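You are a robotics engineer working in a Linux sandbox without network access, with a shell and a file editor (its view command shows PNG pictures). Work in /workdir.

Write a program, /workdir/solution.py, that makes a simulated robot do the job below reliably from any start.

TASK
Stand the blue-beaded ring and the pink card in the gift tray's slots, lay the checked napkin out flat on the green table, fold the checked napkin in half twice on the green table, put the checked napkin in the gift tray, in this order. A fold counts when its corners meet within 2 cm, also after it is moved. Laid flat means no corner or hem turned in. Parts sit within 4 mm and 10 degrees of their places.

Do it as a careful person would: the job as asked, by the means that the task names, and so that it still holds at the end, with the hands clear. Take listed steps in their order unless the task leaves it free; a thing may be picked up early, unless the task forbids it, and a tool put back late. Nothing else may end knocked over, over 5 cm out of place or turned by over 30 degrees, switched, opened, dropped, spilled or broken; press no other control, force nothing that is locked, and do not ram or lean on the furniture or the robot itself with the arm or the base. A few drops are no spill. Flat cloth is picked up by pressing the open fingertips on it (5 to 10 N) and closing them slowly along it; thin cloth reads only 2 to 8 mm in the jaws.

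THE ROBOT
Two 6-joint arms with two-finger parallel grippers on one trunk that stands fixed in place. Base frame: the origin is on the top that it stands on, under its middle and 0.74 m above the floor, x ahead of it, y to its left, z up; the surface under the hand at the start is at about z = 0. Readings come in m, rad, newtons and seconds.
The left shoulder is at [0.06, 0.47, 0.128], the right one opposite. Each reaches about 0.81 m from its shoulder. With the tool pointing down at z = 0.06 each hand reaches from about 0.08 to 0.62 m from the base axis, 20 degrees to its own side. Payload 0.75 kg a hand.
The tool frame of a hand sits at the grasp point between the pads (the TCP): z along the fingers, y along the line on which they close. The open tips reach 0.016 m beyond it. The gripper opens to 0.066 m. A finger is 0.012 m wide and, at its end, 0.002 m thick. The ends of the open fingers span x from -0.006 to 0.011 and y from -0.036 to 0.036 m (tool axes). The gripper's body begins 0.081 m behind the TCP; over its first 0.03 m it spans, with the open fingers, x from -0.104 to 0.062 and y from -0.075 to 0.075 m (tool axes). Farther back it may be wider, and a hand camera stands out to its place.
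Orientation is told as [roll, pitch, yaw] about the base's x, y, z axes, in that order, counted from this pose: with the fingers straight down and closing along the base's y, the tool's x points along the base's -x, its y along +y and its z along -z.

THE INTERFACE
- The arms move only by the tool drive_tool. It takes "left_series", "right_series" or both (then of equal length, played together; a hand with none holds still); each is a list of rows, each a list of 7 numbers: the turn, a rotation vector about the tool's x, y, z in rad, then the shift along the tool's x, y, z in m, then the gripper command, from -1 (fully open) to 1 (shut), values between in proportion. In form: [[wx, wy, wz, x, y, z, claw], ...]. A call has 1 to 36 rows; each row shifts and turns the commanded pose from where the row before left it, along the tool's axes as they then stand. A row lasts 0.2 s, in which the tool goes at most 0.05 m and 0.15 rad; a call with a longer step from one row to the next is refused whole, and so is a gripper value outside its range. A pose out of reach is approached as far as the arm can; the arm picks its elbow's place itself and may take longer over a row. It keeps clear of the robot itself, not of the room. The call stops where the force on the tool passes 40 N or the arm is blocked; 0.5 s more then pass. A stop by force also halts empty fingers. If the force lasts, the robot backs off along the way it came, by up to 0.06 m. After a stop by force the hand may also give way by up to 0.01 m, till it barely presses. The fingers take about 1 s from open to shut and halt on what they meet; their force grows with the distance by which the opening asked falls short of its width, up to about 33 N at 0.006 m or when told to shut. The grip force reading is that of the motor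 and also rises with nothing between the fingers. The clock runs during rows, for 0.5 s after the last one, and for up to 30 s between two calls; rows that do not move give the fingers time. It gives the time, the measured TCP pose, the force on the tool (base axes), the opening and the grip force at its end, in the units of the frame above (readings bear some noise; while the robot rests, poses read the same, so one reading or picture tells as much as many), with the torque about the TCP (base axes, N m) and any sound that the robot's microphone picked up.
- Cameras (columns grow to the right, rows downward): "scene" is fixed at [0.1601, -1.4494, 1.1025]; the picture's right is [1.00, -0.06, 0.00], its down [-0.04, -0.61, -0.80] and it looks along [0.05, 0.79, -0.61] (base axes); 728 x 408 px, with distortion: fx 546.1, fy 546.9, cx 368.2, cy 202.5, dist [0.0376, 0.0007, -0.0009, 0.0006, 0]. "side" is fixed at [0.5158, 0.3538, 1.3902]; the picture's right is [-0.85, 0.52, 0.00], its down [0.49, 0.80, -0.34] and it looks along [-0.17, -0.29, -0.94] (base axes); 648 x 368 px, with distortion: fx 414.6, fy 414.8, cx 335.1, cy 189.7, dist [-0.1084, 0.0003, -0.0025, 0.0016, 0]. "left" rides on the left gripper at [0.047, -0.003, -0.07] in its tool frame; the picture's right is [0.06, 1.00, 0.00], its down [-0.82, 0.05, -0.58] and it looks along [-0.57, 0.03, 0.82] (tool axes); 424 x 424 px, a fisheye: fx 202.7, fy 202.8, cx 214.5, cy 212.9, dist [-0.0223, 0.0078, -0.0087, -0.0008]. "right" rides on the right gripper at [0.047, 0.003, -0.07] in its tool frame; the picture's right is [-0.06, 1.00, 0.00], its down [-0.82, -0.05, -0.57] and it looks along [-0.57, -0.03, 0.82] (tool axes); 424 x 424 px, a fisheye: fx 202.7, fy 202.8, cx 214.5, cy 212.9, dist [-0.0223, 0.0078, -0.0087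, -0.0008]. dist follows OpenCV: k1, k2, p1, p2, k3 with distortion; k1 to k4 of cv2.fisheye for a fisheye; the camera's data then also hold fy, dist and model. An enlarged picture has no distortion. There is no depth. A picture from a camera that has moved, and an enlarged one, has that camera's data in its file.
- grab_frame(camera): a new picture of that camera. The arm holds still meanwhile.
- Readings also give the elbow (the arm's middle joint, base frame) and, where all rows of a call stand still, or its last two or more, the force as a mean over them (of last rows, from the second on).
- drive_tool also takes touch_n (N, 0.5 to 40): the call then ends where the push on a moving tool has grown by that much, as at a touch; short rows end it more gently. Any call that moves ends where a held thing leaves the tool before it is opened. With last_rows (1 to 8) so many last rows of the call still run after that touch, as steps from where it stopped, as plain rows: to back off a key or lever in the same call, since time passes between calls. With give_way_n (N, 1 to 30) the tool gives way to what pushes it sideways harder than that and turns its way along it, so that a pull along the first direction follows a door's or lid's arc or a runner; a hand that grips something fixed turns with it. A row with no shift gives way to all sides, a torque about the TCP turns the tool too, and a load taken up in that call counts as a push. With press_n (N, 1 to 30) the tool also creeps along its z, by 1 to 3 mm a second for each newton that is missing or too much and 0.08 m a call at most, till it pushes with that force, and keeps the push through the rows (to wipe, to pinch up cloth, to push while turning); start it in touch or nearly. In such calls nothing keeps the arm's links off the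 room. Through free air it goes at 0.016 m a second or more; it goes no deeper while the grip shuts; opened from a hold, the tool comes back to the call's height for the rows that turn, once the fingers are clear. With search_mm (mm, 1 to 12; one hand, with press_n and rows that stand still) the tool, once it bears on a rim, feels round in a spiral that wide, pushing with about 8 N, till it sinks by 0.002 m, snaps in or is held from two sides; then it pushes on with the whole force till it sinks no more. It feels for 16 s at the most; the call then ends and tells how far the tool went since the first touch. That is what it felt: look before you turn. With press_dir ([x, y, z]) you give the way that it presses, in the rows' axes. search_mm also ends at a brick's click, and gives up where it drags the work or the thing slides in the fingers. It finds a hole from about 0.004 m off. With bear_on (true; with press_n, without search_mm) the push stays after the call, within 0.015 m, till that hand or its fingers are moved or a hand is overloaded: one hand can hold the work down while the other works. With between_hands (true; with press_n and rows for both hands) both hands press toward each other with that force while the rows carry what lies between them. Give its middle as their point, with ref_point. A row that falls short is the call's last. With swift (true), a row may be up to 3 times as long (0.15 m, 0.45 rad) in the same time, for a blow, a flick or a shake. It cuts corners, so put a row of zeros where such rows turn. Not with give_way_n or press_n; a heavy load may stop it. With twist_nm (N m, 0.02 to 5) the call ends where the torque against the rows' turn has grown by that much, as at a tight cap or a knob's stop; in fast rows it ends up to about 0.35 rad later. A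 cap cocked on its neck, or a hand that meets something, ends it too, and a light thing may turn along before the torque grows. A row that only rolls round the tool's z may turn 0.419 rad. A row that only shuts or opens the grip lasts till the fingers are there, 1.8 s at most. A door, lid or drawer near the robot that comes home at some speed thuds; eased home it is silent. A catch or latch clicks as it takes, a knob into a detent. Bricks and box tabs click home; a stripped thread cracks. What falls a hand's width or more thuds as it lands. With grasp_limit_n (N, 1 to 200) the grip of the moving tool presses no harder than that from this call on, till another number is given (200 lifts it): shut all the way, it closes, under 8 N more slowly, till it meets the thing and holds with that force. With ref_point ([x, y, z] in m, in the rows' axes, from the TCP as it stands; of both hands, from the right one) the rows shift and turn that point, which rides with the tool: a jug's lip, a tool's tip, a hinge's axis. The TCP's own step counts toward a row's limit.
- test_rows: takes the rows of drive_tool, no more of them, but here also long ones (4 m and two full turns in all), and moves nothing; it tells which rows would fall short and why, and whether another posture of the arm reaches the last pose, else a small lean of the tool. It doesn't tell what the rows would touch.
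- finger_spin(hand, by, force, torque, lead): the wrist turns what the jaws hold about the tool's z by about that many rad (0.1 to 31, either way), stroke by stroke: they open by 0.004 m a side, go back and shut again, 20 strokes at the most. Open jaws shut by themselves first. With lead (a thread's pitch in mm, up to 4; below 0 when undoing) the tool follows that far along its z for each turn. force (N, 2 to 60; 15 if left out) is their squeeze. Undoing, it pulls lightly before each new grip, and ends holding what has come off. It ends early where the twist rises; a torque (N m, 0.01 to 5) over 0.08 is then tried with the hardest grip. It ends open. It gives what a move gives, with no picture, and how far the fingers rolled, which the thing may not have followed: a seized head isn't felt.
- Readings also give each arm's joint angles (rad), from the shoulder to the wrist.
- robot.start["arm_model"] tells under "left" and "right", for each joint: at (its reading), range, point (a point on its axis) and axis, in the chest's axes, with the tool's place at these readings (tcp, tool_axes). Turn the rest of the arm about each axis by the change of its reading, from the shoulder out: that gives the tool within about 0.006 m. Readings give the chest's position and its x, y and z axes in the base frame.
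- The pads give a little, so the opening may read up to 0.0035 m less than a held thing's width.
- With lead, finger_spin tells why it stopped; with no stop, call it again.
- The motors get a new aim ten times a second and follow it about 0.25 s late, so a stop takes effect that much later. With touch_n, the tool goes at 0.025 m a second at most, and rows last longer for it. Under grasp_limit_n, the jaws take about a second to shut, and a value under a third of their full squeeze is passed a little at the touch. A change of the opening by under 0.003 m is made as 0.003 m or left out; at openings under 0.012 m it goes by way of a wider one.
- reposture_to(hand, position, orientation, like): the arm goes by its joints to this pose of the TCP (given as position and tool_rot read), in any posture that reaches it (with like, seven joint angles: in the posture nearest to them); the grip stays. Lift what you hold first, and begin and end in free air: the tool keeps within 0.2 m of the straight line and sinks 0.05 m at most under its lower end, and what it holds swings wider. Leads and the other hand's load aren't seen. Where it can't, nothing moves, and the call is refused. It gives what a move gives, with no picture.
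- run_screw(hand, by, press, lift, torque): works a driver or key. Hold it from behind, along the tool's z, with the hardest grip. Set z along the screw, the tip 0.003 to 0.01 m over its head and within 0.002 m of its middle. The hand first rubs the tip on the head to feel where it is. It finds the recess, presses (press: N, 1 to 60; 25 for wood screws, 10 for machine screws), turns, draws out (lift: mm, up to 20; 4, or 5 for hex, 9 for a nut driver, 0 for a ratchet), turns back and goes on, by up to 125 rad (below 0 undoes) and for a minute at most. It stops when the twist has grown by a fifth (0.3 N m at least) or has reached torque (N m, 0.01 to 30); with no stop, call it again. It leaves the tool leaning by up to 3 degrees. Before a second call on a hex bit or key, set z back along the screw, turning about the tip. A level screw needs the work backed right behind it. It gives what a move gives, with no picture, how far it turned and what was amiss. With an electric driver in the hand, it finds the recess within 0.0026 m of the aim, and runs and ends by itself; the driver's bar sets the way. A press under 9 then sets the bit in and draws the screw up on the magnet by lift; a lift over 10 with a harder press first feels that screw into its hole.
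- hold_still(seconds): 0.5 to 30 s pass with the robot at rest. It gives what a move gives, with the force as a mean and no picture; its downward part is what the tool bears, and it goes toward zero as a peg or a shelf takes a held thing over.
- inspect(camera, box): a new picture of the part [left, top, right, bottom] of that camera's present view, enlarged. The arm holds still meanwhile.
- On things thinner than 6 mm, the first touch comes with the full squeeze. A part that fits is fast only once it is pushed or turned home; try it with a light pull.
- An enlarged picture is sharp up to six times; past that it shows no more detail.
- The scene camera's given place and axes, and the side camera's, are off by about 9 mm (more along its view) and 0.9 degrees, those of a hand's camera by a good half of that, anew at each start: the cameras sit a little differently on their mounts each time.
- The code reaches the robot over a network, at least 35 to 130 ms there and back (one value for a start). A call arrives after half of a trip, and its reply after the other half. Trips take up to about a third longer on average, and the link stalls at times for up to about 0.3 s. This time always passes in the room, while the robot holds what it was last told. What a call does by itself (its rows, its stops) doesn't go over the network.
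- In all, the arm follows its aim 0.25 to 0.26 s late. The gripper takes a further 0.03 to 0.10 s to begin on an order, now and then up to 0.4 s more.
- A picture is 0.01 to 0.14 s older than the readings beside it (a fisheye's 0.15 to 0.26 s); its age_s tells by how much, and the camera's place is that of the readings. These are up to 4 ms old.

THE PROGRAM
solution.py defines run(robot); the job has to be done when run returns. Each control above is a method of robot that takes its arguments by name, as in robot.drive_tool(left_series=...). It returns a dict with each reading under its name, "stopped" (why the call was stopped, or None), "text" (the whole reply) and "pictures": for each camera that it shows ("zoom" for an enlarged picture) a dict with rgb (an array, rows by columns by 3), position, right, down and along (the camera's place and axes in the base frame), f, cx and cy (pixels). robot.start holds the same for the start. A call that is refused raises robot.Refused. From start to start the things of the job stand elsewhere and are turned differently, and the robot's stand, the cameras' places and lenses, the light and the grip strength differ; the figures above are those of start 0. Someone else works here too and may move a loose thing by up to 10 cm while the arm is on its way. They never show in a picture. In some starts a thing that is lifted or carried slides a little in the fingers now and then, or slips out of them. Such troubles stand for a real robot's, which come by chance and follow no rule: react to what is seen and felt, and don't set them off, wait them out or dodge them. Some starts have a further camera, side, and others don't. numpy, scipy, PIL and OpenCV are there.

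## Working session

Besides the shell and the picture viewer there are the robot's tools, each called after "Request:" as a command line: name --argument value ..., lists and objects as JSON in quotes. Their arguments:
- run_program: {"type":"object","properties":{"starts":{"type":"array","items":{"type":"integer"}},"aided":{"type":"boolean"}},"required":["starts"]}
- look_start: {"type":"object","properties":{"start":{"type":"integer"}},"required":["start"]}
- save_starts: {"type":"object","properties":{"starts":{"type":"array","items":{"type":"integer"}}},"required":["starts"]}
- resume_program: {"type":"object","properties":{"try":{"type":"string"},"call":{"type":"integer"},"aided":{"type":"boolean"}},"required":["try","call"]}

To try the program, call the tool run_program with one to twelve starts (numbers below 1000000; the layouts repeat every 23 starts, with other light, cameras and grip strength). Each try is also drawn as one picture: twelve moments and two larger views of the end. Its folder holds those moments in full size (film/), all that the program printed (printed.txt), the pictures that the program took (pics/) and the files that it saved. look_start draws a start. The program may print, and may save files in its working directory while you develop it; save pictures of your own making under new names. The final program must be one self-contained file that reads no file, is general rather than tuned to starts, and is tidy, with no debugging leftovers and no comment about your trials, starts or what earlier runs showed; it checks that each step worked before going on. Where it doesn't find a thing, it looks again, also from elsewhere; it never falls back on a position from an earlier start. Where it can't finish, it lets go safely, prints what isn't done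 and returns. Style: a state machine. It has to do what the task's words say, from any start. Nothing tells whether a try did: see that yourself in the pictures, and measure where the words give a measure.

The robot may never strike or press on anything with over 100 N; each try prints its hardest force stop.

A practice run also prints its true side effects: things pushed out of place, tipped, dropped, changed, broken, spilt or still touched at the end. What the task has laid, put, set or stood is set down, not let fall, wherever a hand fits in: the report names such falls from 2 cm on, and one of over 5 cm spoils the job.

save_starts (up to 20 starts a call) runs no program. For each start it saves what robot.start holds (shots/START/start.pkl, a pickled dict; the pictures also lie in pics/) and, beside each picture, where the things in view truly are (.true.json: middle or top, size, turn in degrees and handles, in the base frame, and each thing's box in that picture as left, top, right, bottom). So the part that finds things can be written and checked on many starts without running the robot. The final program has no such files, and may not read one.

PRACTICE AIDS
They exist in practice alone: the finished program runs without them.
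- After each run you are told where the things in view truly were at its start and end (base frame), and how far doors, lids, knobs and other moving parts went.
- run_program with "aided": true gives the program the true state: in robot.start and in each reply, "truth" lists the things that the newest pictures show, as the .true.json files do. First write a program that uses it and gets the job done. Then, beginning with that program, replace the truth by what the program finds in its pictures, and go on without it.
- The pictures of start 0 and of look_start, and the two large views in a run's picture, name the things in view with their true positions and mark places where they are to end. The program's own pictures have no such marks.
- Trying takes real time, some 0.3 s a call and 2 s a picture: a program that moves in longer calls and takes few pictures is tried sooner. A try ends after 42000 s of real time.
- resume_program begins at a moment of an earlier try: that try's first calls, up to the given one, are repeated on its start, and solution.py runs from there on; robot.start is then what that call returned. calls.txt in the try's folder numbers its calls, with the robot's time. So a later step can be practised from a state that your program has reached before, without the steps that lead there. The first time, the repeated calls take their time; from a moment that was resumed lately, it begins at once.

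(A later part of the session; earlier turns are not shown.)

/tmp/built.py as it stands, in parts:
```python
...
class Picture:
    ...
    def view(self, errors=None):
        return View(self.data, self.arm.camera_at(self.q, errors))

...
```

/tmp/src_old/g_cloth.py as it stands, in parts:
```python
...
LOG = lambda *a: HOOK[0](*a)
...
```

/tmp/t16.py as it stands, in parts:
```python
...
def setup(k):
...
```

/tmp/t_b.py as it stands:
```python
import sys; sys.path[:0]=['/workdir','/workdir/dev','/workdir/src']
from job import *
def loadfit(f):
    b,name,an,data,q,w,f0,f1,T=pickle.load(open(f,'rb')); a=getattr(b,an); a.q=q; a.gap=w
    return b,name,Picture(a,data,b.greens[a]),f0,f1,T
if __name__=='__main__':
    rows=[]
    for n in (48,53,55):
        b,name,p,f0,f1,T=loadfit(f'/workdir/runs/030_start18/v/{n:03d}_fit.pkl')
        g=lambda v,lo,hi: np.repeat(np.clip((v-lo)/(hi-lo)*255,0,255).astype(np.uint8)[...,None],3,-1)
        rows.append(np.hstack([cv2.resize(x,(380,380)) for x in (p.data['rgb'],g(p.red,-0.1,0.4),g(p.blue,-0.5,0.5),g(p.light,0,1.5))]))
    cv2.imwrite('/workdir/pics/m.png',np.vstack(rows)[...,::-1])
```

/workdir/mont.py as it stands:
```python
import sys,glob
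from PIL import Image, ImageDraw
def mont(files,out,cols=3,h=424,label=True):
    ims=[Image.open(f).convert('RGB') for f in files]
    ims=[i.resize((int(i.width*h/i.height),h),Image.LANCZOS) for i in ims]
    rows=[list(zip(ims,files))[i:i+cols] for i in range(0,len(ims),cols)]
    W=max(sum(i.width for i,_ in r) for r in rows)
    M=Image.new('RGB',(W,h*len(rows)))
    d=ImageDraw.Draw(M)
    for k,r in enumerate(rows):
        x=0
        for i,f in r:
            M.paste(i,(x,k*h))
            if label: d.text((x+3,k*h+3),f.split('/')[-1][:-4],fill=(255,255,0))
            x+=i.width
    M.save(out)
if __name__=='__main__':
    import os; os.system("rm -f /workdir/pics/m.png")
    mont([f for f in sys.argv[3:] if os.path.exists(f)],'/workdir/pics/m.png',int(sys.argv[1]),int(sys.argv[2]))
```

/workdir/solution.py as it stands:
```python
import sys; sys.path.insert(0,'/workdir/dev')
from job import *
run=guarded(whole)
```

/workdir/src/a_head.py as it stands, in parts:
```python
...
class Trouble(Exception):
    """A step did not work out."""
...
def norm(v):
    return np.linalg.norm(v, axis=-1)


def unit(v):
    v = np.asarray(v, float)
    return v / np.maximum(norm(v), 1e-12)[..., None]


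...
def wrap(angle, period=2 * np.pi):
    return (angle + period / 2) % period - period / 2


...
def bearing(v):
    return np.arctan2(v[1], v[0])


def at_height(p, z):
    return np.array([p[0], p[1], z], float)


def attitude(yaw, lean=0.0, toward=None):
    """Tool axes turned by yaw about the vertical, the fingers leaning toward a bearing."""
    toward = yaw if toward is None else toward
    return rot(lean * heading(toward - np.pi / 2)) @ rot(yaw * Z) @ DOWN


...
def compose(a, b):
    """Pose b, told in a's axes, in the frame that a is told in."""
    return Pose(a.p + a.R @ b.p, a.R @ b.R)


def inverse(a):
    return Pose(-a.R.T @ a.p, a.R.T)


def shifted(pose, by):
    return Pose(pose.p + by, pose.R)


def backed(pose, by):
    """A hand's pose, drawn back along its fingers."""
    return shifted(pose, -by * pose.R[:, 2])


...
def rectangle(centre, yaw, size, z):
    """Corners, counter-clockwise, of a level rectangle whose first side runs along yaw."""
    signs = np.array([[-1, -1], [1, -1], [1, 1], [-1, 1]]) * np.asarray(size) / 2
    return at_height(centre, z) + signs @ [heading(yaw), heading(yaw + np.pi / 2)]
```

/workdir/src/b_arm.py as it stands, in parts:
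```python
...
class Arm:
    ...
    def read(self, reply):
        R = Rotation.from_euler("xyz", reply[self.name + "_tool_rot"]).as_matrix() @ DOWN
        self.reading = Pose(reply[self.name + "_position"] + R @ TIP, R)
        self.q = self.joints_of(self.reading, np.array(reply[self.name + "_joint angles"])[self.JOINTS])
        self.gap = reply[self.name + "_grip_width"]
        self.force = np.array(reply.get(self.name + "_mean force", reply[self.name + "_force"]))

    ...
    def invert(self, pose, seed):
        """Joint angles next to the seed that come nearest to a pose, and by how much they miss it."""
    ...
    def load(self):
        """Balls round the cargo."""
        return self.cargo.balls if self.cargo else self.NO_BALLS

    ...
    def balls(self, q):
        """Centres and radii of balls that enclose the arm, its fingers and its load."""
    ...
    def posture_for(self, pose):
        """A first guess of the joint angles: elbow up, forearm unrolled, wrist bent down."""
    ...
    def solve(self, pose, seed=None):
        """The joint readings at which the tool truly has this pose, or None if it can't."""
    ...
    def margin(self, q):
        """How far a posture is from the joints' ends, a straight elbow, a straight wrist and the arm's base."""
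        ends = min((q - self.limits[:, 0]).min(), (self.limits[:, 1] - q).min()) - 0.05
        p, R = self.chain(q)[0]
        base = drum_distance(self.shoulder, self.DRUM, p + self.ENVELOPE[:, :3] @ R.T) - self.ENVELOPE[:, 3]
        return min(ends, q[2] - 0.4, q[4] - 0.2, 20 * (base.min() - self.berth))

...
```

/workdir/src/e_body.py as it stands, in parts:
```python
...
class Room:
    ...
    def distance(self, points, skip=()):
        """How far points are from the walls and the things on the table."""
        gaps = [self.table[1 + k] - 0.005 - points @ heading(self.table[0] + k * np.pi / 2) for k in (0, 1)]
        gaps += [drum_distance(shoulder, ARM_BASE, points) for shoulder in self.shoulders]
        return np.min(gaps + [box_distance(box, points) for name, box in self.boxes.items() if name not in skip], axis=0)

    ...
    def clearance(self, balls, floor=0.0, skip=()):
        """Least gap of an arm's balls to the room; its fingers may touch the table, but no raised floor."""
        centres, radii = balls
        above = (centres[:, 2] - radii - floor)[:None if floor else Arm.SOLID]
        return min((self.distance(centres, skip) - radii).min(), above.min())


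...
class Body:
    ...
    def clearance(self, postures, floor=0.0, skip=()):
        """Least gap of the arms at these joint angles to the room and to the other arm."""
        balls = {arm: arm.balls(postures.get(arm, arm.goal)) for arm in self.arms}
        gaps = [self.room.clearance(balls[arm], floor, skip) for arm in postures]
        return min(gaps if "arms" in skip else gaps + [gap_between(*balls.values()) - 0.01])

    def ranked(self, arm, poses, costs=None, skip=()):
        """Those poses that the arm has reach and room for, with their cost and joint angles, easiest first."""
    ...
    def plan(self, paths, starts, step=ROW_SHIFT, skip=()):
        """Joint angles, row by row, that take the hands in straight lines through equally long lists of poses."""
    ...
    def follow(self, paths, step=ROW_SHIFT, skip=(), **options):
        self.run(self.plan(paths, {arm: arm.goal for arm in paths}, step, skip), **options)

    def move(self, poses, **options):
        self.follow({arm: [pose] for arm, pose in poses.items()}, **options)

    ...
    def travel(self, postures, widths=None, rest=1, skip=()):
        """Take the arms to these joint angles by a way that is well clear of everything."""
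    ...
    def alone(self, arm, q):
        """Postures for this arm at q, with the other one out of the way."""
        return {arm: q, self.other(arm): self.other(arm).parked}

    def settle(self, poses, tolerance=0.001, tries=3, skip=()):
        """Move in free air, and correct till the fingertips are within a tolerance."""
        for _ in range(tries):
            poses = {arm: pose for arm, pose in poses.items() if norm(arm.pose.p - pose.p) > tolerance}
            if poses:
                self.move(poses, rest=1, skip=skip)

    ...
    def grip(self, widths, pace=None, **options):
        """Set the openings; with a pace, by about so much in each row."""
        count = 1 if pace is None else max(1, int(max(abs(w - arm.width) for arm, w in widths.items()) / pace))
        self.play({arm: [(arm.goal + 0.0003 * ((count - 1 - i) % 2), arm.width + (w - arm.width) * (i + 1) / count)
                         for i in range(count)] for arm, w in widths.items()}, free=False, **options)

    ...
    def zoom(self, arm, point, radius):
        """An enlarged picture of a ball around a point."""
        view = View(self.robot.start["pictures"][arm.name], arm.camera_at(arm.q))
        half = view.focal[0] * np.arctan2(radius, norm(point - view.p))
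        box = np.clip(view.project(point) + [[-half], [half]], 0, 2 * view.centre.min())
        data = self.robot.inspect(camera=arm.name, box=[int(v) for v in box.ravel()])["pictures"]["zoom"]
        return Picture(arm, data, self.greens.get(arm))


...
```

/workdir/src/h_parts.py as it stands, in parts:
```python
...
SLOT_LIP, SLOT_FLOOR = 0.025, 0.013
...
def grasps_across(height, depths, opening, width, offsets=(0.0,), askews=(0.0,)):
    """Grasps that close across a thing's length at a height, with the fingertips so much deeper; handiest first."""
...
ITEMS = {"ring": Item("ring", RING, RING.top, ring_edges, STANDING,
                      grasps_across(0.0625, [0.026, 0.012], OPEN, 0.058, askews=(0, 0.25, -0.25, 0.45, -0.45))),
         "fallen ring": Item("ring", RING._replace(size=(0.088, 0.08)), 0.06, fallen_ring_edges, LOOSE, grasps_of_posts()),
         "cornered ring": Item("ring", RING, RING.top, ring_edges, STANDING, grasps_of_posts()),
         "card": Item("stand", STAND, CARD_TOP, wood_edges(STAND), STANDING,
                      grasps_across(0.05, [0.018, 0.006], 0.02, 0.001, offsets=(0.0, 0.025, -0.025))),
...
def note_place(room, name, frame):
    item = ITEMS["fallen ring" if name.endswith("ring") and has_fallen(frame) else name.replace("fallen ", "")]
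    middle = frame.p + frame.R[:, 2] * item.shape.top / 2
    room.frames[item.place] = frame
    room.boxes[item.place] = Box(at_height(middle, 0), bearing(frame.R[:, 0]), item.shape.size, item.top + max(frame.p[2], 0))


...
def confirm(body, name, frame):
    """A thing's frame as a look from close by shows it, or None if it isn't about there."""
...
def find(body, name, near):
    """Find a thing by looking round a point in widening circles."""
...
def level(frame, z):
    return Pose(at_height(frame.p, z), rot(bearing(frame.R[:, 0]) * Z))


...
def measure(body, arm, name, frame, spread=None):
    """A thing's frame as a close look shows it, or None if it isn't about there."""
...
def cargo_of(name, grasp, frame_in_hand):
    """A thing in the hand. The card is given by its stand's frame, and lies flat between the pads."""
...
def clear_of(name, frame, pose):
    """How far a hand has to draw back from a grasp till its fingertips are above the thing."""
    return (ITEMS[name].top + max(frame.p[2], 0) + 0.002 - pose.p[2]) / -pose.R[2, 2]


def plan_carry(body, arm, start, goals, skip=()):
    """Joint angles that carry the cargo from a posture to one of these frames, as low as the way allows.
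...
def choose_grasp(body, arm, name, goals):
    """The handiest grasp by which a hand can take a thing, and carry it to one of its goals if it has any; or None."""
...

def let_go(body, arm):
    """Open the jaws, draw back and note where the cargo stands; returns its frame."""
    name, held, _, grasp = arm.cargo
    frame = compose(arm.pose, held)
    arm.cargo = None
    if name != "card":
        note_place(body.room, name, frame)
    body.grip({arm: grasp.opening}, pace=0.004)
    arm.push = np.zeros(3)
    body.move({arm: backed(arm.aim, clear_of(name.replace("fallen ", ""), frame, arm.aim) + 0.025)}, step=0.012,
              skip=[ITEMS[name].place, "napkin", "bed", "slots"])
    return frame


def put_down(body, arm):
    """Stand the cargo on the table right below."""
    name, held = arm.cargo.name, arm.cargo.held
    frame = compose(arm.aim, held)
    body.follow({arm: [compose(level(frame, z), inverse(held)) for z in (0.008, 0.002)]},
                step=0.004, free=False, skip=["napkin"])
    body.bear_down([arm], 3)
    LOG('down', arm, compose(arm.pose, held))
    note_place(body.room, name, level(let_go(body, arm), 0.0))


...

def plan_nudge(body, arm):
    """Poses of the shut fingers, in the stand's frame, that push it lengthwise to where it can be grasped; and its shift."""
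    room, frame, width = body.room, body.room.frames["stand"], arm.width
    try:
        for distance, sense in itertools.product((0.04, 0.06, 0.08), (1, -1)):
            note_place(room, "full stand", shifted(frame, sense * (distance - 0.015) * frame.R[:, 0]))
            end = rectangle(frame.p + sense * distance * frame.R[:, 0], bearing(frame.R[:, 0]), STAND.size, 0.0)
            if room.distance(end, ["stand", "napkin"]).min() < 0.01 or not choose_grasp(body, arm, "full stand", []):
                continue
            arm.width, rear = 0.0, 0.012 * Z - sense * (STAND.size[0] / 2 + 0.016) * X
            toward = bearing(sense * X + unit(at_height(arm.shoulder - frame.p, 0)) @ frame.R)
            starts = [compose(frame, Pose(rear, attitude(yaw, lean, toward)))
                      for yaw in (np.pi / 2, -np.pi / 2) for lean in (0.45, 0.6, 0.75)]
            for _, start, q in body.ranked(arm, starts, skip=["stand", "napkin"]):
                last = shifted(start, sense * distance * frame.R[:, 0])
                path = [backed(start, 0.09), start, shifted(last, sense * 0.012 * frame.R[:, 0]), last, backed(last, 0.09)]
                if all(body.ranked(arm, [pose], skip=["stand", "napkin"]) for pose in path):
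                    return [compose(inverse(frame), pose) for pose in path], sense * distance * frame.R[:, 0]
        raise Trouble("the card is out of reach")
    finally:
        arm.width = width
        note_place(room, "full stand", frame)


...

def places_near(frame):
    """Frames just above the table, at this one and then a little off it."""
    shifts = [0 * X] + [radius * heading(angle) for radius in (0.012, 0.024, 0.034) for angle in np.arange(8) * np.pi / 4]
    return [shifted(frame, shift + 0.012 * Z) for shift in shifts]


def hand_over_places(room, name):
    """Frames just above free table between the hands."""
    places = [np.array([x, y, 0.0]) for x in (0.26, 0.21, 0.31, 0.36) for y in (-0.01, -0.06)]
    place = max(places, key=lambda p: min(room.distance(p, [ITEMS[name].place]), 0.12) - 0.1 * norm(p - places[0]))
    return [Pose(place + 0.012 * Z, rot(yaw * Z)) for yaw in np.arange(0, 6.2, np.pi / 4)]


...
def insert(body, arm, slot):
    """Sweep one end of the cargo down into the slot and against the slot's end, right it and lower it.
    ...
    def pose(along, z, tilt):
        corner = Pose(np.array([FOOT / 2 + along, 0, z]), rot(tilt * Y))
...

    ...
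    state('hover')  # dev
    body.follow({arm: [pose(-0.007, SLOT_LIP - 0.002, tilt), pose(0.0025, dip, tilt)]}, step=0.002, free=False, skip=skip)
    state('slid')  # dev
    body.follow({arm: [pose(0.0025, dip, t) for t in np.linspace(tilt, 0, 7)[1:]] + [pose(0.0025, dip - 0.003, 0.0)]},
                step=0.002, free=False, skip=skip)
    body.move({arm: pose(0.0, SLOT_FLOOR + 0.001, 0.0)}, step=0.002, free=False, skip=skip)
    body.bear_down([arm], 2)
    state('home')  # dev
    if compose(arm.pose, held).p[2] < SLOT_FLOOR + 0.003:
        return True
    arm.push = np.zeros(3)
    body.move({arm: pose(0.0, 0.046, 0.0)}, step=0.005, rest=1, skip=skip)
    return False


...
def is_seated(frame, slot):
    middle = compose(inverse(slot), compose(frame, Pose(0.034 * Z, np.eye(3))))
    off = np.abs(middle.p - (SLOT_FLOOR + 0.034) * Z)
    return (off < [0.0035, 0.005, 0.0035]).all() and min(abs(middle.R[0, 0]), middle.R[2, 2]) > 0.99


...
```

View /workdir/pics/m.png

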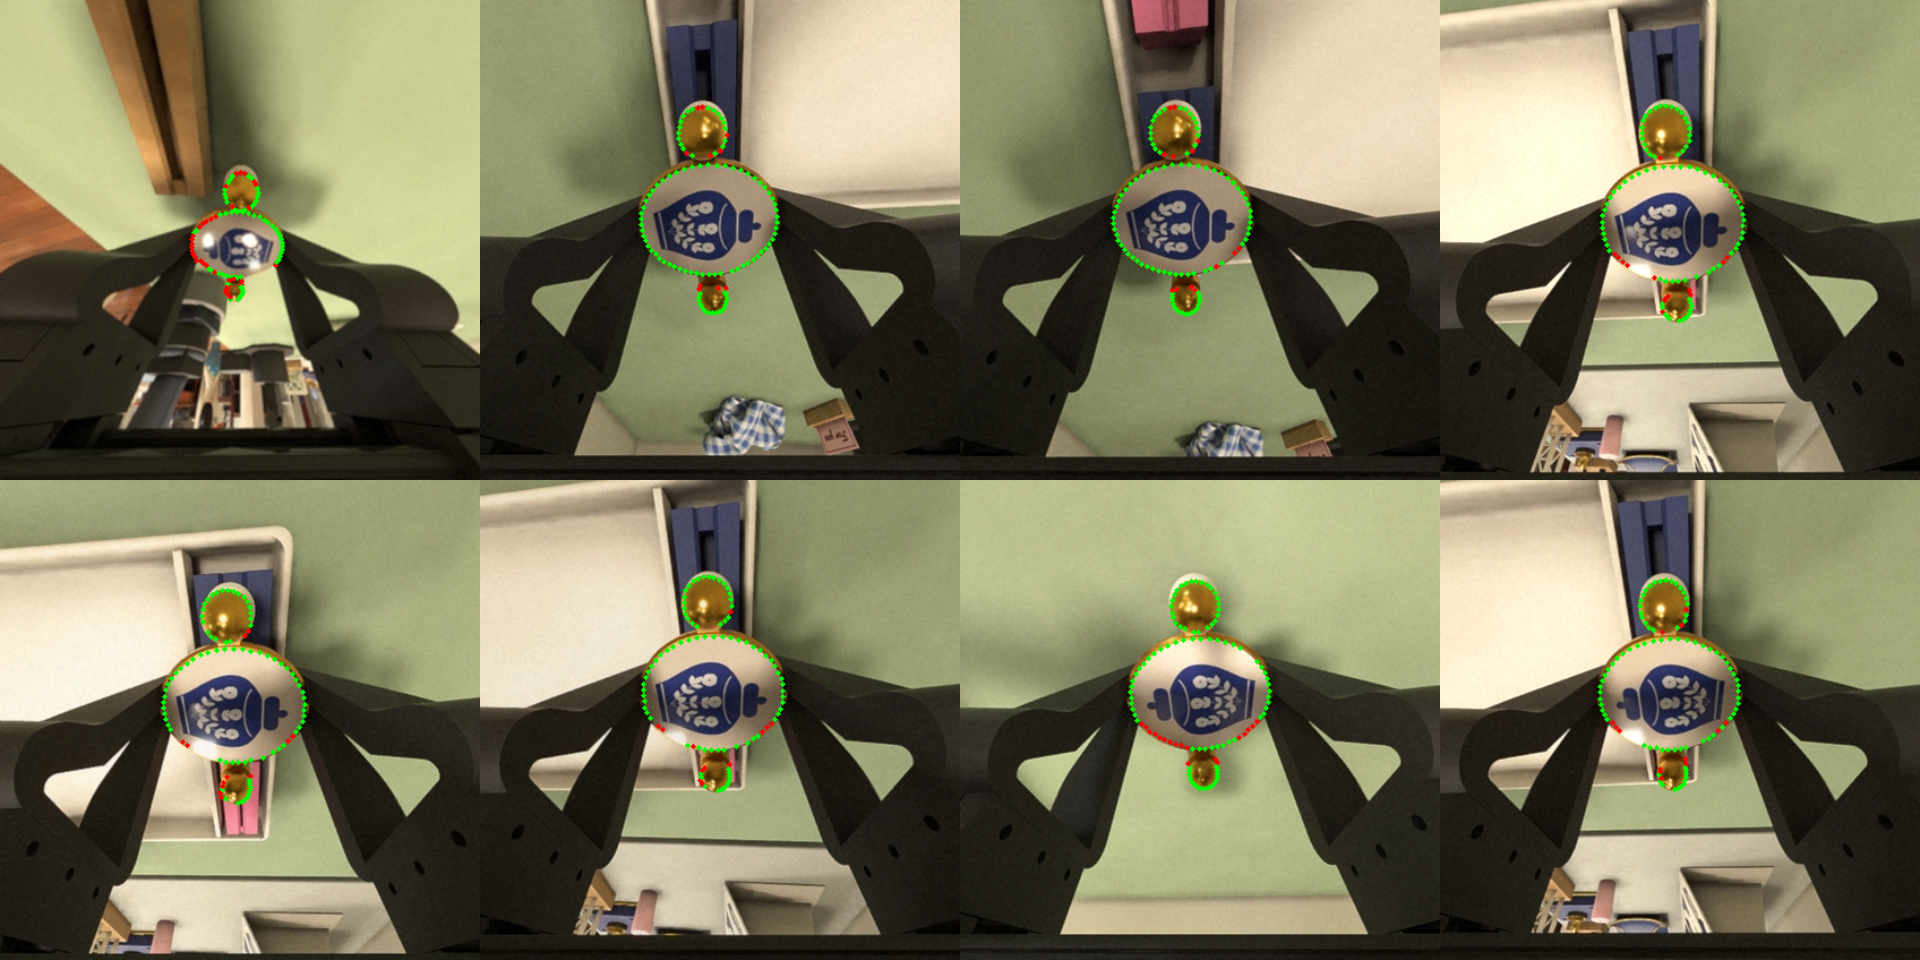

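```bash
cd /workdir; python - <<'E'
p='src/e_body.py'; s=open(p).read()
s=s.replace("half = view.focal[0] * np.arctan2(radius, norm(point - view.p))","half = view.focal[0] * min(np.arctan2(radius, norm(point - view.p)), 0.64)")
open(p,'w').write(s)
p='src/h_parts.py'; s=open(p).read()
old=s[s.index("def let_go(body, arm):"):s.index("def put_down(body, arm):")]
new='''def let_go(body, arm):
    """Open the jaws, draw back and note where the cargo stands; returns its frame.

    The ring tips over easily, so the open jaws are first centred over its foot."""
    name, held, _, grasp = arm.cargo
    frame, skip = compose(arm.pose, held), [ITEMS[name].place, "napkin", "bed", "slots"]
    arm.cargo = None
    if name != "card":
        note_place(body.room, name, frame)
    body.grip({arm: grasp.opening}, pace=0.004)
    arm.push = np.zeros(3)
    seen = name == "ring" and measure(body, arm, name, frame, LOOSE)
    if seen:
        frame, across = seen, arm.pose.R[:, 1]
        off = (seen.p + RIM[0, 2] * Z - arm.pose.p) @ across
        LOG('centre', off)
        body.settle({arm: shifted(arm.pose, off * across)}, 0.0012, 2, skip)
    body.move({arm: backed(arm.aim, clear_of(name.replace("fallen ", ""), frame, arm.aim) + 0.025)},
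              step=0.008, rest=1, skip=skip)
    return frame


'''
s=s.replace(old,new)
s=s.replace("if compose(arm.pose, held).p[2] < SLOT_FLOOR + 0.003:","if compose(arm.pose, held).p[2] < (SLOT_FLOOR + SLOT_LIP) / 2:")
s=s.replace("[0.0035, 0.005, 0.0035]","[0.0035, 0.005, 0.0055]")
open(p,'w').write(s)
E
sed -n '/== card/,$p' runs/031_start16/out.txt | cut -c1-180 | head -70; ls runs/031_start16/*.pkl
```

```text
63 t106 == card
 65 fit l full stand [ 0.8 10.3  0.7] [ 0. -0. -3.] q0.74 | full stand [181 416  13] y-123 t0
card: no way through [[0.18, 0.41, 0.01]]
   at plan:125<follow:133<nudge_stand:350<card:114
67 t116 == card
 74 fit l card [-0.  -1.6  2.7] [0.  0.  1.6] q0.57 | card [180 417  38] y-123 t2
 76 fit l full stand [-0.2  2.3  0.7] [ 0.  -0.   0.3] q0.69 | full stand [181 416  13] y-123 t0
card: no way through [[0.2, 0.44, 0.01]]
   at plan:125<follow:133<nudge_stand:350<card:114
78 t136 == card
 85 fit l card [ 0.5 -1.1  3.3] [0.  0.  1.7] q0.60 | card [180 417  38] y-123 t2
 87 fit l full stand [0.6 1.8 1. ] [ 0.  -0.   0.2] q0.69 | full stand [181 416  13] y-123 t0
card: no way through [[0.2, 0.44, 0.01]]
   at plan:125<follow:133<nudge_stand:350<card:114
89 t154 == card
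 96 fit l card [ 2.1 -2.2  2.6] [0.  0.  1.6] q0.60 | card [180 417  38] y-123 t2
 98 fit l full stand [-0.4  2.1  0.8] [ 0.  -0.   0.4] q0.71 | full stand [181 416  13] y-123 t0
 107 fit l full stand [-0.1  1.   2.5] [-0.  -0.   2.6] q0.59 | full stand [205 463  13] y-117 t0
107 t185 == card
 109 fit l full stand [0.1 1.5 0.5] [ 0. -0. -0.] q0.71 | full stand [205 463  13] y-117 t0
 117 fit l full stand [ 1.  -2.3  3.4] [ 0.  -0.  -0.8] q0.59 | full stand [213 496  13] y-110 t0
117 t208 == card
 119 fit l full stand [-0.1  1.9  0.6] [ 0.  -0.   0.2] q0.69 | full stand [213 496  13] y-110 t0
 127 fit l full stand [-0.3 -0.3  3.1] [0.  0.  1.3] q0.62 | full stand [217 532  13] y-103 t0
127 t230 == card
card: the card is out of reach
   at plan_nudge:336<nudge_stand:344<card:114
127 t230 == card
 134 fit l card [-2.2 -2.9  2.7] [0.  0.  1.1] q0.62 | card [217 532  38] y-104 t0
card: the card is out of reach
   at plan_nudge:336<nudge_stand:344<card:114
134 t243 == card
 141 fit l card [-1.2 -2.   2.8] [0.  0.  1.1] q0.62 | card [217 532  38] y-104 t0
card: the card is out of reach
   at plan_nudge:336<nudge_stand:344<card:114
141 t258 == card
 148 fit l card [-1.3 -2.4  3.2] [0.  0.  1.2] q0.62 | card [217 532  38] y-104 t0
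card: the card is out of reach
   at plan_nudge:336<nudge_stand:344<card:114
Not done: stand the card in its slot; lay the napkin out flat; fold the napkin twice; put the napkin in the tray; put the stand back.
END 280 calls 149 ring [ 453 -272   51] y-91 t0 card [217 532  38] y-104 t0 stand [217 532  13] y-103 t0 block [210 275  15] y-90 t0 open 0.24 top 66
runs/031_start16/c000.pkl
runs/031_start16/c026.pkl
runs/031_start16/c040.pkl
runs/031_start16/c063.pkl
runs/031_start16/c067.pkl
runs/031_start16/c078.pkl
runs/031_start16/c089.pkl
runs/031_start16/c107.pkl
runs/031_start16/c117.pkl
runs/031_start16/c127.pkl
runs/031_start16/c134.pkl
runs/031_start16/c141.pkl
```

```bash
cd /workdir; cat > /tmp/t_n.py <<'E'
import sys; sys.path.insert(0,'/tmp')
from t_b import *
n,start,T,job,st=pickle.load(open('/workdir/runs/031_start16/c107.pkl','rb'))
b=job.body; room=b.room; L=b.left
for k,v in room.boxes.items(): print(k,v.centre.round(3),round(np.degrees(v.yaw)),np.round(v.size,3),v.top)
print(L.shoulder, room.table)
name='full stand'; item=ITEMS[name]; frame=room.frames['stand']; skip=['stand','napkin','bed']; goals=hand_over_places(room,'stand')
res=[]
for g in item.grasps:
    pose=compose(frame,g.pose); L.width=g.opening; r=[]
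    for by in(0,clear_of(name,frame,pose)+0.025):
        q=L.solve(backed(pose,by)); r.append(-1 if q is None else room.clearance(L.balls(q),skip=skip))
    res.append((min(r),r,g,pose))
res.sort(key=lambda x:-x[0])
for m,r,g,pose in res[:6]:
    print(np.round(r,4),round(g.awkward,2),g.pose.p.round(3),'lean',np.degrees(np.arccos(-pose.R[2,2])).round())
    if m>0.003:
        L.width,L.cargo=g.width,cargo_of(name,g,inverse(g.pose))
        print('  ends',len(b.ranked(L,[compose(goal,g.pose) for goal in goals],None,skip)))
        q=L.solve(pose)
        try: print('  carry',len(plan_carry(b,L,q,goals,['arms'])))
        except NoWay as e:
            print('  ',e)
            for rise in (0.016,0.04,0.065,0.1):
                q2=L.solve(shifted(pose,rise*Z),q); print('   rise',rise,None if q2 is None else (b.clearance({L:q2},skip=['arms','stand']),b.clearance({L:q2},skip=['arms','stand','napkin'])))
        L.cargo=None
E
python /tmp/t_n.py; python mont.py 2 500 runs/031_start16/v/107_fullstand_left.png runs/031_start16/v/098_fullstand_left.png; ls shots/16/pics
```

```text
mast [-0.02 -0.   -0.  ] 0 [0.09  0.045] 1.0
mast's foot [0. 0. 0.] 0 [0.1 0.1] 0.1
bed [ 0.297 -0.335  0.   ] -1 [0.24 0.24] 0.005
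slots [ 0.445 -0.337  0.   ] -1 [0.055 0.25 ] 0.031
near rim [ 0.175 -0.334  0.   ] -1 [0.005 0.25 ] 0.031
left rim [ 0.324 -0.213  0.   ] -1 [0.3   0.005] 0.031
right rim [ 0.321 -0.458  0.   ] -1 [0.3   0.005] 0.031
stand [0.208 0.463 0.   ] 63 [0.099 0.031] 0.068
block [0.21  0.274 0.   ] 90 [0.099 0.037] 0.03
napkin [0.403 0.376 0.   ] 36 [0.206 0.188] 0.08
ring [ 0.445 -0.278  0.   ] -91 [0.088 0.058] 0.08967887042137468
[0.0601 0.4698 0.1278] [-0.0155  0.7386  0.632   0.0883  0.6214]
[ 0.0015 -0.0343] 1.78 [ 0.027 -0.     0.01 ] lean 26.0
[-0.0044 -0.0467] 2.04 [ 0.026 -0.     0.01 ] lean 30.0
[-0.0161 -0.0652] 2.34 [ 0.025 -0.     0.01 ] lean 34.0
[-0.0272 -0.0836] 2.68 [ 0.025 -0.     0.011] lean 39.0
[-0.0328 -0.0972] 3.82 [0.025 0.    0.011] lean 43.0
[-0.0376 -0.1019] 3.08 [ 0.025 -0.     0.011] lean 43.0
000_left.json
000_left.png
000_left.true.json
000_right.json
000_right.png
000_right.true.json
000_scene.json
000_scene.png
000_scene.true.json
000_side.json
000_side.png
000_side.true.json
```

```bash
cd /workdir; cat > /tmp/t_n2.py <<'E'
import sys; sys.path.insert(0,'/tmp')
from t16 import *
for k in range(23):
    job,b,room=setup(k); L=b.left; frame=room.frames['stand']; skip=['stand','napkin','bed']
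    d=frame.p-L.shoulder; r=norm(d[:2]); 
    rr=room.frames['ring'].p-L.shoulder
    print(k,'stand r %.3f bearing %.0f off-tangent %.0f'%(r,np.degrees(bearing(d)),np.degrees(wrap(bearing(frame.R[:,0])-bearing(d)-np.pi/2,np.pi))),'ring r %.3f off-tangent %.0f'%(norm(rr[:2]),np.degrees(wrap(bearing(room.frames['ring'].R[:,0])-bearing(rr)-np.pi/2,np.pi))))
    if k not in(16,20,21): continue
    room.boxes.pop('ring')
    if k==16: print(L.limits)
    for z in (0.05,0.055,0.06):
        res=[]
        for g in grasps_across(z,[0.0],0.02,0.001,offsets=(0.0,0.025,-0.025)):
            pose=compose(frame,g.pose); L.width=g.opening; r=[]
            for by in(0,0.03):
                q,miss=L.invert(backed(pose,by),L.posture_for(pose)); q[5]=wrap(q[5]); r+=[L.margin(q) if miss<1e-4 else -9,room.clearance(L.balls(q),skip=skip)]
            res.append((min(r[0]/20,r[1],r[2]/20,r[3]),r,g,pose,q))
        res.sort(key=lambda x:-x[0])
        for m,r,g,pose,q in res[:2]: print('   ',z,np.round(r,3),g.pose.p.round(3),'lean',np.degrees(np.arccos(-pose.R[2,2])).round(),q.round(2))
E
python /tmp/t_n2.py 2>&1 | grep -v "^CHECK"; grep -n "test_rows" -r runs/*/printed.txt dev/*.py | head -3; ls runs | tail -30 | tr '\n' ' '
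```

```text
0 stand r 0.211 bearing -19 off-tangent 18 ring r 0.508 off-tangent -57
1 stand r 0.224 bearing -10 off-tangent 6 ring r 0.221 off-tangent 52
2 stand r 0.241 bearing -5 off-tangent 28 ring r 0.167 off-tangent 50
3 stand r 0.156 bearing -13 off-tangent 23 ring r 0.228 off-tangent -79
4 stand r 0.223 bearing -28 off-tangent 16 ring r 0.252 off-tangent -53
5 stand r 0.231 bearing -61 off-tangent 62 ring r 0.351 off-tangent 47
6 stand r 0.182 bearing -13 off-tangent 35 ring r 0.190 off-tangent -42
7 stand r 0.182 bearing -20 off-tangent 25 ring r 0.339 off-tangent -21
8 stand r 0.201 bearing -24 off-tangent 21 ring r 0.196 off-tangent 26
9 stand r 0.206 bearing -11 off-tangent 36 ring r 0.184 off-tangent -19
10 stand r 0.185 bearing -26 off-tangent 25 ring r 0.163 off-tangent 75
11 stand r 0.202 bearing -58 off-tangent 69 ring r 0.248 off-tangent 16
12 stand r 0.141 bearing -11 off-tangent 28 ring r 0.384 off-tangent -19
13 stand r 0.227 bearing -45 off-tangent 12 ring r 0.350 off-tangent 64
14 stand r 0.244 bearing -2 off-tangent -6 ring r 0.201 off-tangent 53
15 stand r 0.199 bearing -7 off-tangent 46 ring r 0.254 off-tangent -9
16 stand r 0.132 bearing -24 off-tangent -9 ring r 0.248 off-tangent -20
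[[-3.0543  3.0543]
 [-1.8151  1.2217]
 [ 0.0349  3.1067]
 [-3.0543  3.0543]
 [-1.8326  2.1991]
 [-3.0543  3.0543]]
    0.05 [-0.194 -0.003  0.404  0.012] [0.   0.   0.05] lean 4.0 [ 0.31 -0.7   2.61  0.08  1.25 -1.86]
    0.05 [-0.194  0.003  0.404  0.018] [-0.025  0.     0.05 ] lean 4.0 [ 0.14 -0.66  2.59  0.07  1.24 -2.03]
    0.055 [-0.094  0.006  0.479  0.021] [-0.025  0.     0.055] lean 4.0 [ 0.14 -0.67  2.58  0.07  1.26 -2.03]
    0.055 [-0.094  0.001  0.46   0.016] [0.    0.    0.055] lean 4.0 [ 0.31 -0.71  2.6   0.07  1.27 -1.86]
    0.06 [0.006 0.01  0.493 0.025] [-0.025  0.     0.06 ] lean 4.0 [ 0.14 -0.67  2.56  0.07  1.28 -2.03]
    0.06 [0.006 0.005 0.474 0.02 ] [0.   0.   0.06] lean 4.0 [ 0.31 -0.71  2.58  0.07  1.29 -1.86]
17 stand r 0.211 bearing -12 off-tangent 20 ring r 0.381 off-tangent -37
18 stand r 0.196 bearing -26 off-tangent 37 ring r 0.146 off-tangent -16
19 stand r 0.213 bearing -43 off-tangent 76 ring r 0.430 off-tangent -48
20 stand r 0.151 bearing -33 off-tangent -2 ring r 0.413 off-tangent 35
    0.05 [-0.178  0.026  0.158  0.008] [-0.025  0.     0.05 ] lean 52.0 [-0.37  0.04  2.38  0.45  1.53  0.38]
    0.05 [-0.187  0.017  0.405  0.032] [-0.025  0.     0.05 ] lean 9.0 [ 0.22 -0.57  2.55  0.15  1.22 -2.02]
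    0.055 [-0.088  0.019  0.504  0.034] [-0.025  0.     0.055] lean 9.0 [ 0.22 -0.58  2.54  0.15  1.25 -2.01]
    0.055 [-0.088  0.018  0.496  0.014] [-0.025  0.     0.055] lean 4.0 [ 0.52 -0.63  2.56 -0.08  1.21  1.5 ]
    0.06 [0.011 0.021 0.51  0.013] [-0.025  0.     0.06 ] lean 4.0 [ 0.52 -0.64  2.55 -0.08  1.23  1.5 ]
    0.06 [0.011 0.021 0.533 0.036] [-0.025  0.     0.06 ] lean 9.0 [ 0.22 -0.59  2.52  0.14  1.27 -2.01]
21 stand r 0.155 bearing -25 off-tangent 1 ring r 0.257 off-tangent -50
    0.05 [-0.126  0.027  0.197  0.04 ] [0.025 0.    0.05 ] lean 52.0 [ 1.38  0.04  2.38 -0.47  1.53 -0.39]
    0.05 [-0.149  0.028  0.197  0.041] [0.025 0.    0.05 ] lean 47.0 [ 1.35 -0.02  2.4  -0.45  1.5  -0.43]
    0.055 [-0.071  0.012  0.513  0.003] [0.025 0.    0.055] lean 0.0 [ 0.61 -0.6   2.54 -0.    1.2  -1.38]
    0.055 [-0.072  0.022  0.505  0.019] [0.025 0.    0.055] lean 4.0 [ 0.5  -0.61  2.55  0.08  1.2  -1.52]
    0.06 [0.025 0.023 0.519 0.018] [0.025 0.    0.06 ] lean 4.0 [ 0.5  -0.62  2.54  0.08  1.22 -1.52]
    0.06 [0.024 0.01  0.526 0.002] [0.025 0.    0.06 ] lean 0.0 [ 0.61 -0.61  2.53 -0.    1.22 -1.38]
22 stand r 0.201 bearing -1 off-tangent -5 ring r 0.330 off-tangent 56
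024_start20 024_start5 024_start6 024_start8 025_start2 025_start20 025_start6 026_start0 026_start11 026_start13 026_start14 026_start18 026_start19 026_start2 026_start20 026_start3 026_start5 026_start7 026_start8 027_start0 028_start8 029_start8 030_start13 030_start16 030_start18 030_start6 031_start13 031_start16 031_start18 031_start6 
```

```bash
cd /workdir; python - <<'E'
p='src/h_parts.py'; s=open(p).read()
old=s[s.index("def plan_nudge(body, arm):"):s.index("def places_near(frame):")]
new='''def nudge_path(body, arm, frame, push):
    """Poses of the shut fingers, in the stand's frame, that push it lengthwise by so much; or None."""
    rear, skip = 0.012 * Z - np.sign(push) * (STAND.size[0] / 2 + 0.016) * X, ["stand", "napkin"]
    toward = bearing(np.sign(push) * X + unit(at_height(arm.shoulder - frame.p, 0)) @ frame.R)
    starts = [compose(frame, Pose(rear, attitude(yaw, lean, toward + aside)))
              for yaw in (np.pi / 2, -np.pi / 2) for lean in (0.45, 0.6, 0.75) for aside in (0, 0.25, -0.25)]
    for _, start, q in body.ranked(arm, starts, skip=skip):
        last = shifted(start, push * frame.R[:, 0])
        path = [backed(start, 0.09), start, shifted(last, np.sign(push) * 0.012 * frame.R[:, 0]), last, backed(last, 0.09)]
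        try:
            rows = body.plan({arm: path}, {arm: q}, 0.02, skip + ["arms"])[arm]
        except NoWay:
            continue
        if all(arm.margin(row) > 0.1 and body.room.clearance(arm.balls(row), skip=skip) > 0.007 for row in rows):
            return [compose(inverse(frame), pose) for pose in path]
    return None


def plan_nudge(body, arm):
    """The push after which the stand is surest to be within a grasp, and the fingers' path for it."""
    room, frame, width, options = body.room, body.room.frames["stand"], arm.width, []
    for push in (0.05, -0.05, 0.07, -0.07, 0.09, -0.09, 0.03, -0.03):
        arm.width, graspable = 0.0, 0
        end = rectangle(frame.p + push * frame.R[:, 0], bearing(frame.R[:, 0]), STAND.size, 0.0)
        path = room.distance(end, ["stand", "napkin"]).min() > 0.008 and nudge_path(body, arm, frame, push)
        for share, turn in ((0.75, 0.0), (0.9, 0.15), (0.9, -0.15)) if path else ():
            note_place(room, "full stand", compose(frame, Pose(share * push * X, rot(turn * Z))))
            graspable += choose_grasp(body, arm, "full stand", []) is not None
        options.append((graspable - 5 * abs(push), push, path))
        if graspable == 3:
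            break
    arm.width = width
    note_place(room, "full stand", frame)
    merit, push, path = max(options, key=lambda option: option[0])
    if merit < 0:
        raise Trouble("the card is out of reach")
    return push, path


def nudge_stand(body, arm):
    """Push the stand out from beside an arm's base."""
    room = body.room
    note_place(room, "full stand", confirm(body, "full stand", room.frames["stand"]) or room.frames["stand"])
    push, path = plan_nudge(body, arm)
    body.travel(body.alone(arm, arm.solve(compose(room.frames["stand"], path[0]))), widths={arm: 0.0})
    frame = measure(body, arm, "full stand", room.frames["stand"])
    if frame is None:
        raise Trouble("the stand is not where it was")
    frame = level(frame, 0.0)
    room.homes.setdefault("stand", frame)
    body.follow({arm: [compose(frame, pose) for pose in path]}, step=0.008, free=False, skip=["stand", "napkin"])
    note_place(room, "full stand", shifted(frame, push * frame.R[:, 0]))
    find(body, "full stand", room.frames["stand"].p)


'''
s=s.replace(old,new); open(p,'w').write(s)
E
cat > /tmp/t_n3.py <<'E'
import sys; sys.path.insert(0,'/tmp')
from t16 import *
import h_parts,time
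for k in (16,20,21,12,3):
    job,b,room=setup(k); L=b.left; room.boxes.pop('ring'); f0=room.frames['stand']
    for dx,dy in((0,0),(-0.005,0.005),(0.004,-0.004)):
        note_place(room,'full stand',shifted(f0,[dx,dy,0])); t=time.time(); frame=room.frames['stand']
        g=choose_grasp(b,L,'full stand',hand_over_places(room,'stand'))
        try:
            push,path=plan_nudge(b,L); dt=time.time()-t; out=''
            for share in (0.7,0.85,1):
              for turn in (-0.25,-0.12,0,0.12,0.25):
                note_place(room,'full stand',compose(frame,Pose(share*push*X,rot(turn*Z)))); out+='+' if choose_grasp(b,L,'full stand',hand_over_places(room,'stand')) else '-'
              out+=' '
            print(k,'direct',g is not None,'push',(push*frame.R[:,0]).round(3),'%.1fs'%dt,out)
        except Trouble as e: print(k,'direct',g is not None,e)
E
python /tmp/t_n3.py 2>&1 | grep -v "^CHECK"
```

```text
16 direct False push [-0.049 -0.075  0.   ] 15.5s ---++ --+++ +++++ 
16 direct False push [ 0.027  0.042 -0.   ] 19.4s ++--- ++--- ++--- 
16 direct False push [ 0.038  0.059 -0.   ] 10.6s +++-- ++++- +++++ 
20 direct False push [-0.04  -0.057  0.   ] 7.4s -++++ +++++ +++++ 
20 direct False push [-0.04  -0.057  0.   ] 7.6s --+++ -++++ +++++ 
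20 direct False push [-0.029 -0.041  0.   ] 3.0s --+++ -++++ -++++ 
21 direct False push [-0.037 -0.082  0.   ] 11.9s +---+ ++--- +++-- 
21 direct False push [ 0.037  0.082 -0.   ] 15.7s +++-- ++++- +++++ 
21 direct False push [-0.02  -0.046  0.   ] 8.8s ---++ ---++ ----+ 
12 direct True push [-0.009  0.029 -0.   ] 11.3s ---++ ---++ ----+ 
12 direct True the card is out of reach
12 direct True push [-0.009  0.029 -0.   ] 9.8s --+++ ---++ ---++ 
3 direct True push [-0.005  0.03  -0.   ] 7.6s ---++ ---++ ---++ 
3 direct True push [-0.005  0.03  -0.   ] 9.5s ---++ ---++ ----+ 
3 direct True push [-0.005  0.03  -0.   ] 11.1s --+++ --+++ ---++ 
```

```bash
cd /workdir; for r in 027_start0 028_start8 029_start8; do echo == $r; ls runs/$r; head -c 1500 runs/$r/out.txt; done; ls /tmp/*.py -t | head -40 | tr '\n' ' '
```

```text
== 027_start0
calls.txt
film
film.png
lying.pkl
out.txt
pics
printed.txt
solution.py
v
ring [257 -51  38] y135 t0
left away ring [257 -51  38] y135 t0
[ 0.3709 -0.3326  0.2085] ring [257 -51  38] y135 t0
[ 0.3569 -0.2032  0.167 ] ring [257 -51  38] y135 t0
[ 0.2836 -0.0792  0.1131] ring [ 209 -116   31] y119 t86
[ 0.262  -0.0563  0.1009] ring [ 199 -138   18] y115 t67
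{'name': 'blue-beaded ring', 'centre': [0.199, -0.138, 0.018], 'size': [0.088, 0.058, 0.076], 'yaw': 115.0, 'tilt': 67, 'foot_top_z': [-0.023, 0.06]}
== 028_start8
calls.txt
film
film.png
out.txt
pics
printed.txt
solution.py
FAIL Refused('-1.003030303030303 is not a number from -1 to 1') _answer:53<call:67<call:15<play:103<run:128<travel:180<look_at:27<run:21
== 029_start8
calls.txt
film
film.png
lying.pkl
out.txt
pics
printed.txt
reach.pkl
solution.py
v
{'name': 'blue-beaded ring', 'centre': [0.168, 0.207, 0.024], 'size': [0.088, 0.058, 0.076], 'yaw': -104.0, 'tilt': 78, 'foot_top_z': [-0.025, 0.073]}
/tmp/t_n3.py /tmp/t_n2.py /tmp/t_n.py /tmp/t_ring.py /tmp/t_b3.py /tmp/t_b2.py /tmp/t_b.py /tmp/t21.py /tmp/t_reach3.py /tmp/t_reach2.py /tmp/t16.py /tmp/built.py /tmp/t.py 
```

```bash
cd /workdir; cat runs/029_start8/solution.py; cat /tmp/t_reach3.py
```

```text
import sys; sys.path.insert(0,'/workdir/dev')
from parts import *
@guarded
def run(robot):
    s=startno()
    d,b,tray=resume(robot,f'/workdir/runs/026_start{s}/'+('ring' if s==0 else 'boot')+'.pkl'); L,R=b.arms; room=b.room
    b.note(robot.start)
    for a in b.arms: a.width=a.gap; b.synchronise(a)
    arm=R if s==0 else L
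    if s==0:
        d.inspect(camera='scene',box=[300,100,500,300]); print(tr(d,'ring'))
        q=grasp_choices(b,R,'ring',frame_of(room.boxes['ring']),both_ways(slot_frame(tray,'ring'),0.013))[0].q
        b.travel({L:L.parked}); d.inspect(camera='scene',box=[300,100,500,300]); print('left away',tr(d,'ring'))
        rows=b.swing([{R:R.goal},{R:q}])
        for k in range(0,len(rows),5):
            b.run({R:[r[R] for r in rows[k:k+5]]}); d.inspect(camera='scene',box=[300,100,500,300]); print(R.pose.p,tr(d,'ring'))
    else:
        b.move({L:shifted(L.aim,0.06*Z)},skip=['ring'])
    room.boxes.pop('ring'); d.grab_frame(camera='scene'); c=np.array(d.truth[NAMES['ring']]['centre']); out=[]
    for t in (0,1.5,3,4.5):
        for p in look_at(b,arm,c,t):
            z=b.zoom(arm,c,0.075); keep(d,'z',z); out+=[(arm.name,x.data,x.q,x.width) for x in (p,z)]
    print(d.truth[NAMES['ring']])
    b.robot=None; pickle.dump((b,out,d.truth),open('lying.pkl','wb')); b.robot=d
    if s==0: return
    rng=np.random.default_rng(0); res=[]
    b.travel({L:L.solve(Pose(np.array([0.28,0.3,0.14]),attitude(-0.6))),R:R.parked})
    while len(res)<260:
        r,be,z,yaw,lean=rng.uniform([0.11,-2.0,0.005,-2.6,-0.5],[0.22,0.2,0.06,2.6,0.5])
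        P=Pose(at_height(L.shoulder,z)+r*heading(be),attitude(be+yaw,lean)); V=Pose(at_height(L.shoulder,z+0.03)+0.3*heading(be),P.R)
        q=L.solve(P)
        if q is None or L.solve(V) is None: continue
        P,V=(L.chain(L.solve(x))[0] for x in (P,V)); w=float(rng.choice([-1,0.3])); M=blend(L.command,V,0.5)
        try: t=robot.test_rows(left_series=[drive_row(L.command,M,w),drive_row(M,V,w),drive_row(V,P,w)])['text']
        except robot.Refused as e: t='refused '+str(e)
        res.append((q,w,t))
    pickle.dump(res,open('reach.pkl','wb'))
import sys; sys.path[:0]=['/workdir','/workdir/dev','/workdir/src','/tmp']
from t16 import *
import re
res=pickle.load(open('/workdir/runs/029_start8/reach.pkl','rb'))
job,b,room=setup(8); L=b.left; L.errors[:]=0
B=[];F=[]
for q,w,t in res:
    ok='every row' in t; m=re.match(r"left hand would fall short: row 3 \(row 3: the arm would meet the robot's body; short by ([\d.]+)",t)
    if not(ok or m): continue
    P=L.pose_at(q); P=Pose(P.p-at_height(L.shoulder,0),P.R)
    if ok: F.append(P)
    else:
        V=unit(at_height(P.p,0))*0.3+(P.p[2]+0.03)*Z; B.append(shifted(P,float(m.group(1))*unit(V-P.p)))
def pack(L): return np.array([P.p for P in L]),np.array([P.R for P in L])
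B,F=pack(B),pack(F); print(len(B[0]),len(F[0]))
def cl(x,D,kind):
    balls=x[3:].reshape(-1,4); balls=np.r_[balls,balls*[1,-1,1,1]]
    c=D[0][:,None]+np.einsum('nij,kj->nki',D[1],balls[:,:3]); rr=norm(c[...,:2])
    if kind=='cyl': d=outside(np.stack([rr-x[0],c[...,2]-x[1]],-1))
    else: d=np.hypot(rr,c[...,2]-np.clip(c[...,2],x[2],x[1]))-x[0]
    return (d-balls[:,3]).min(1)
rng=np.random.default_rng(0)
for kind in('cyl','cap'):
  for n in(1,2,3):
    best=None
    for k in range(12):
        x0=np.r_[0.11,0.08,0.0,np.array([[0,0.02,-0.03,0.02],[-0.06,0.02,-0.11,0.03],[0.03,0.02,-0.1,0.03]][:n]).ravel()]; x0+=rng.normal(0,0.012,len(x0))
        r=least_squares(lambda x:np.r_[cl(x,B,kind)-0.002,np.minimum(cl(x,F,kind),0),0.01*(x-x0)],x0,loss='soft_l1',f_scale=0.002)
        if best is None or r.cost<best.cost: best=r
    e=cl(best.x,B,kind); print(kind,n,'rms %.4f'%e.std(),'min/max %.4f %.4f'%(e.min(),e.max()),'free min %.4f'%cl(best.x,F,kind).min(),best.x.round(3))
print('---')
def cl2(x,D,kind):
    balls=x[6:].reshape(-1,4); balls=np.r_[balls,balls*[1,-1,1,1]]
    c=D[0][:,None]+np.einsum('nij,kj->nki',D[1],balls[:,:3])
    if kind=='box': d=outside(np.abs(c-[x[3],x[4],0])-x[[0,2,1]])-x[5]
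    elif kind=='ell': d=outside(np.stack([norm((c[...,:2]-x[3:5]))-x[0],c[...,2]-x[1]],-1))-x[5]
    return (d-balls[:,3]).min(1)
for kind in('box','ell'):
  for n in(1,2,3):
    best=None
    for k in range(16):
        x0=np.r_[0.08,0.06,0.08,0,0,0.02,np.array([[0,0.03,-0.04,0.02],[-0.06,0.02,-0.11,0.03],[0.03,0.02,-0.1,0.03]][:n]).ravel()]; x0+=rng.normal(0,0.012,len(x0))
        r=least_squares(lambda x:np.r_[cl2(x,B,kind)-0.002,np.minimum(cl2(x,F,kind),0),0.01*(x-x0)],x0,loss='soft_l1',f_scale=0.002)
        if best is None or r.cost<best.cost: best=r
    e=cl2(best.x,B,kind); print(kind,n,'rms %.4f'%e.std(),'min/max %.4f %.4f'%(e.min(),e.max()),'free min %.4f'%cl2(best.x,F,kind).min(),best.x.round(3))
```

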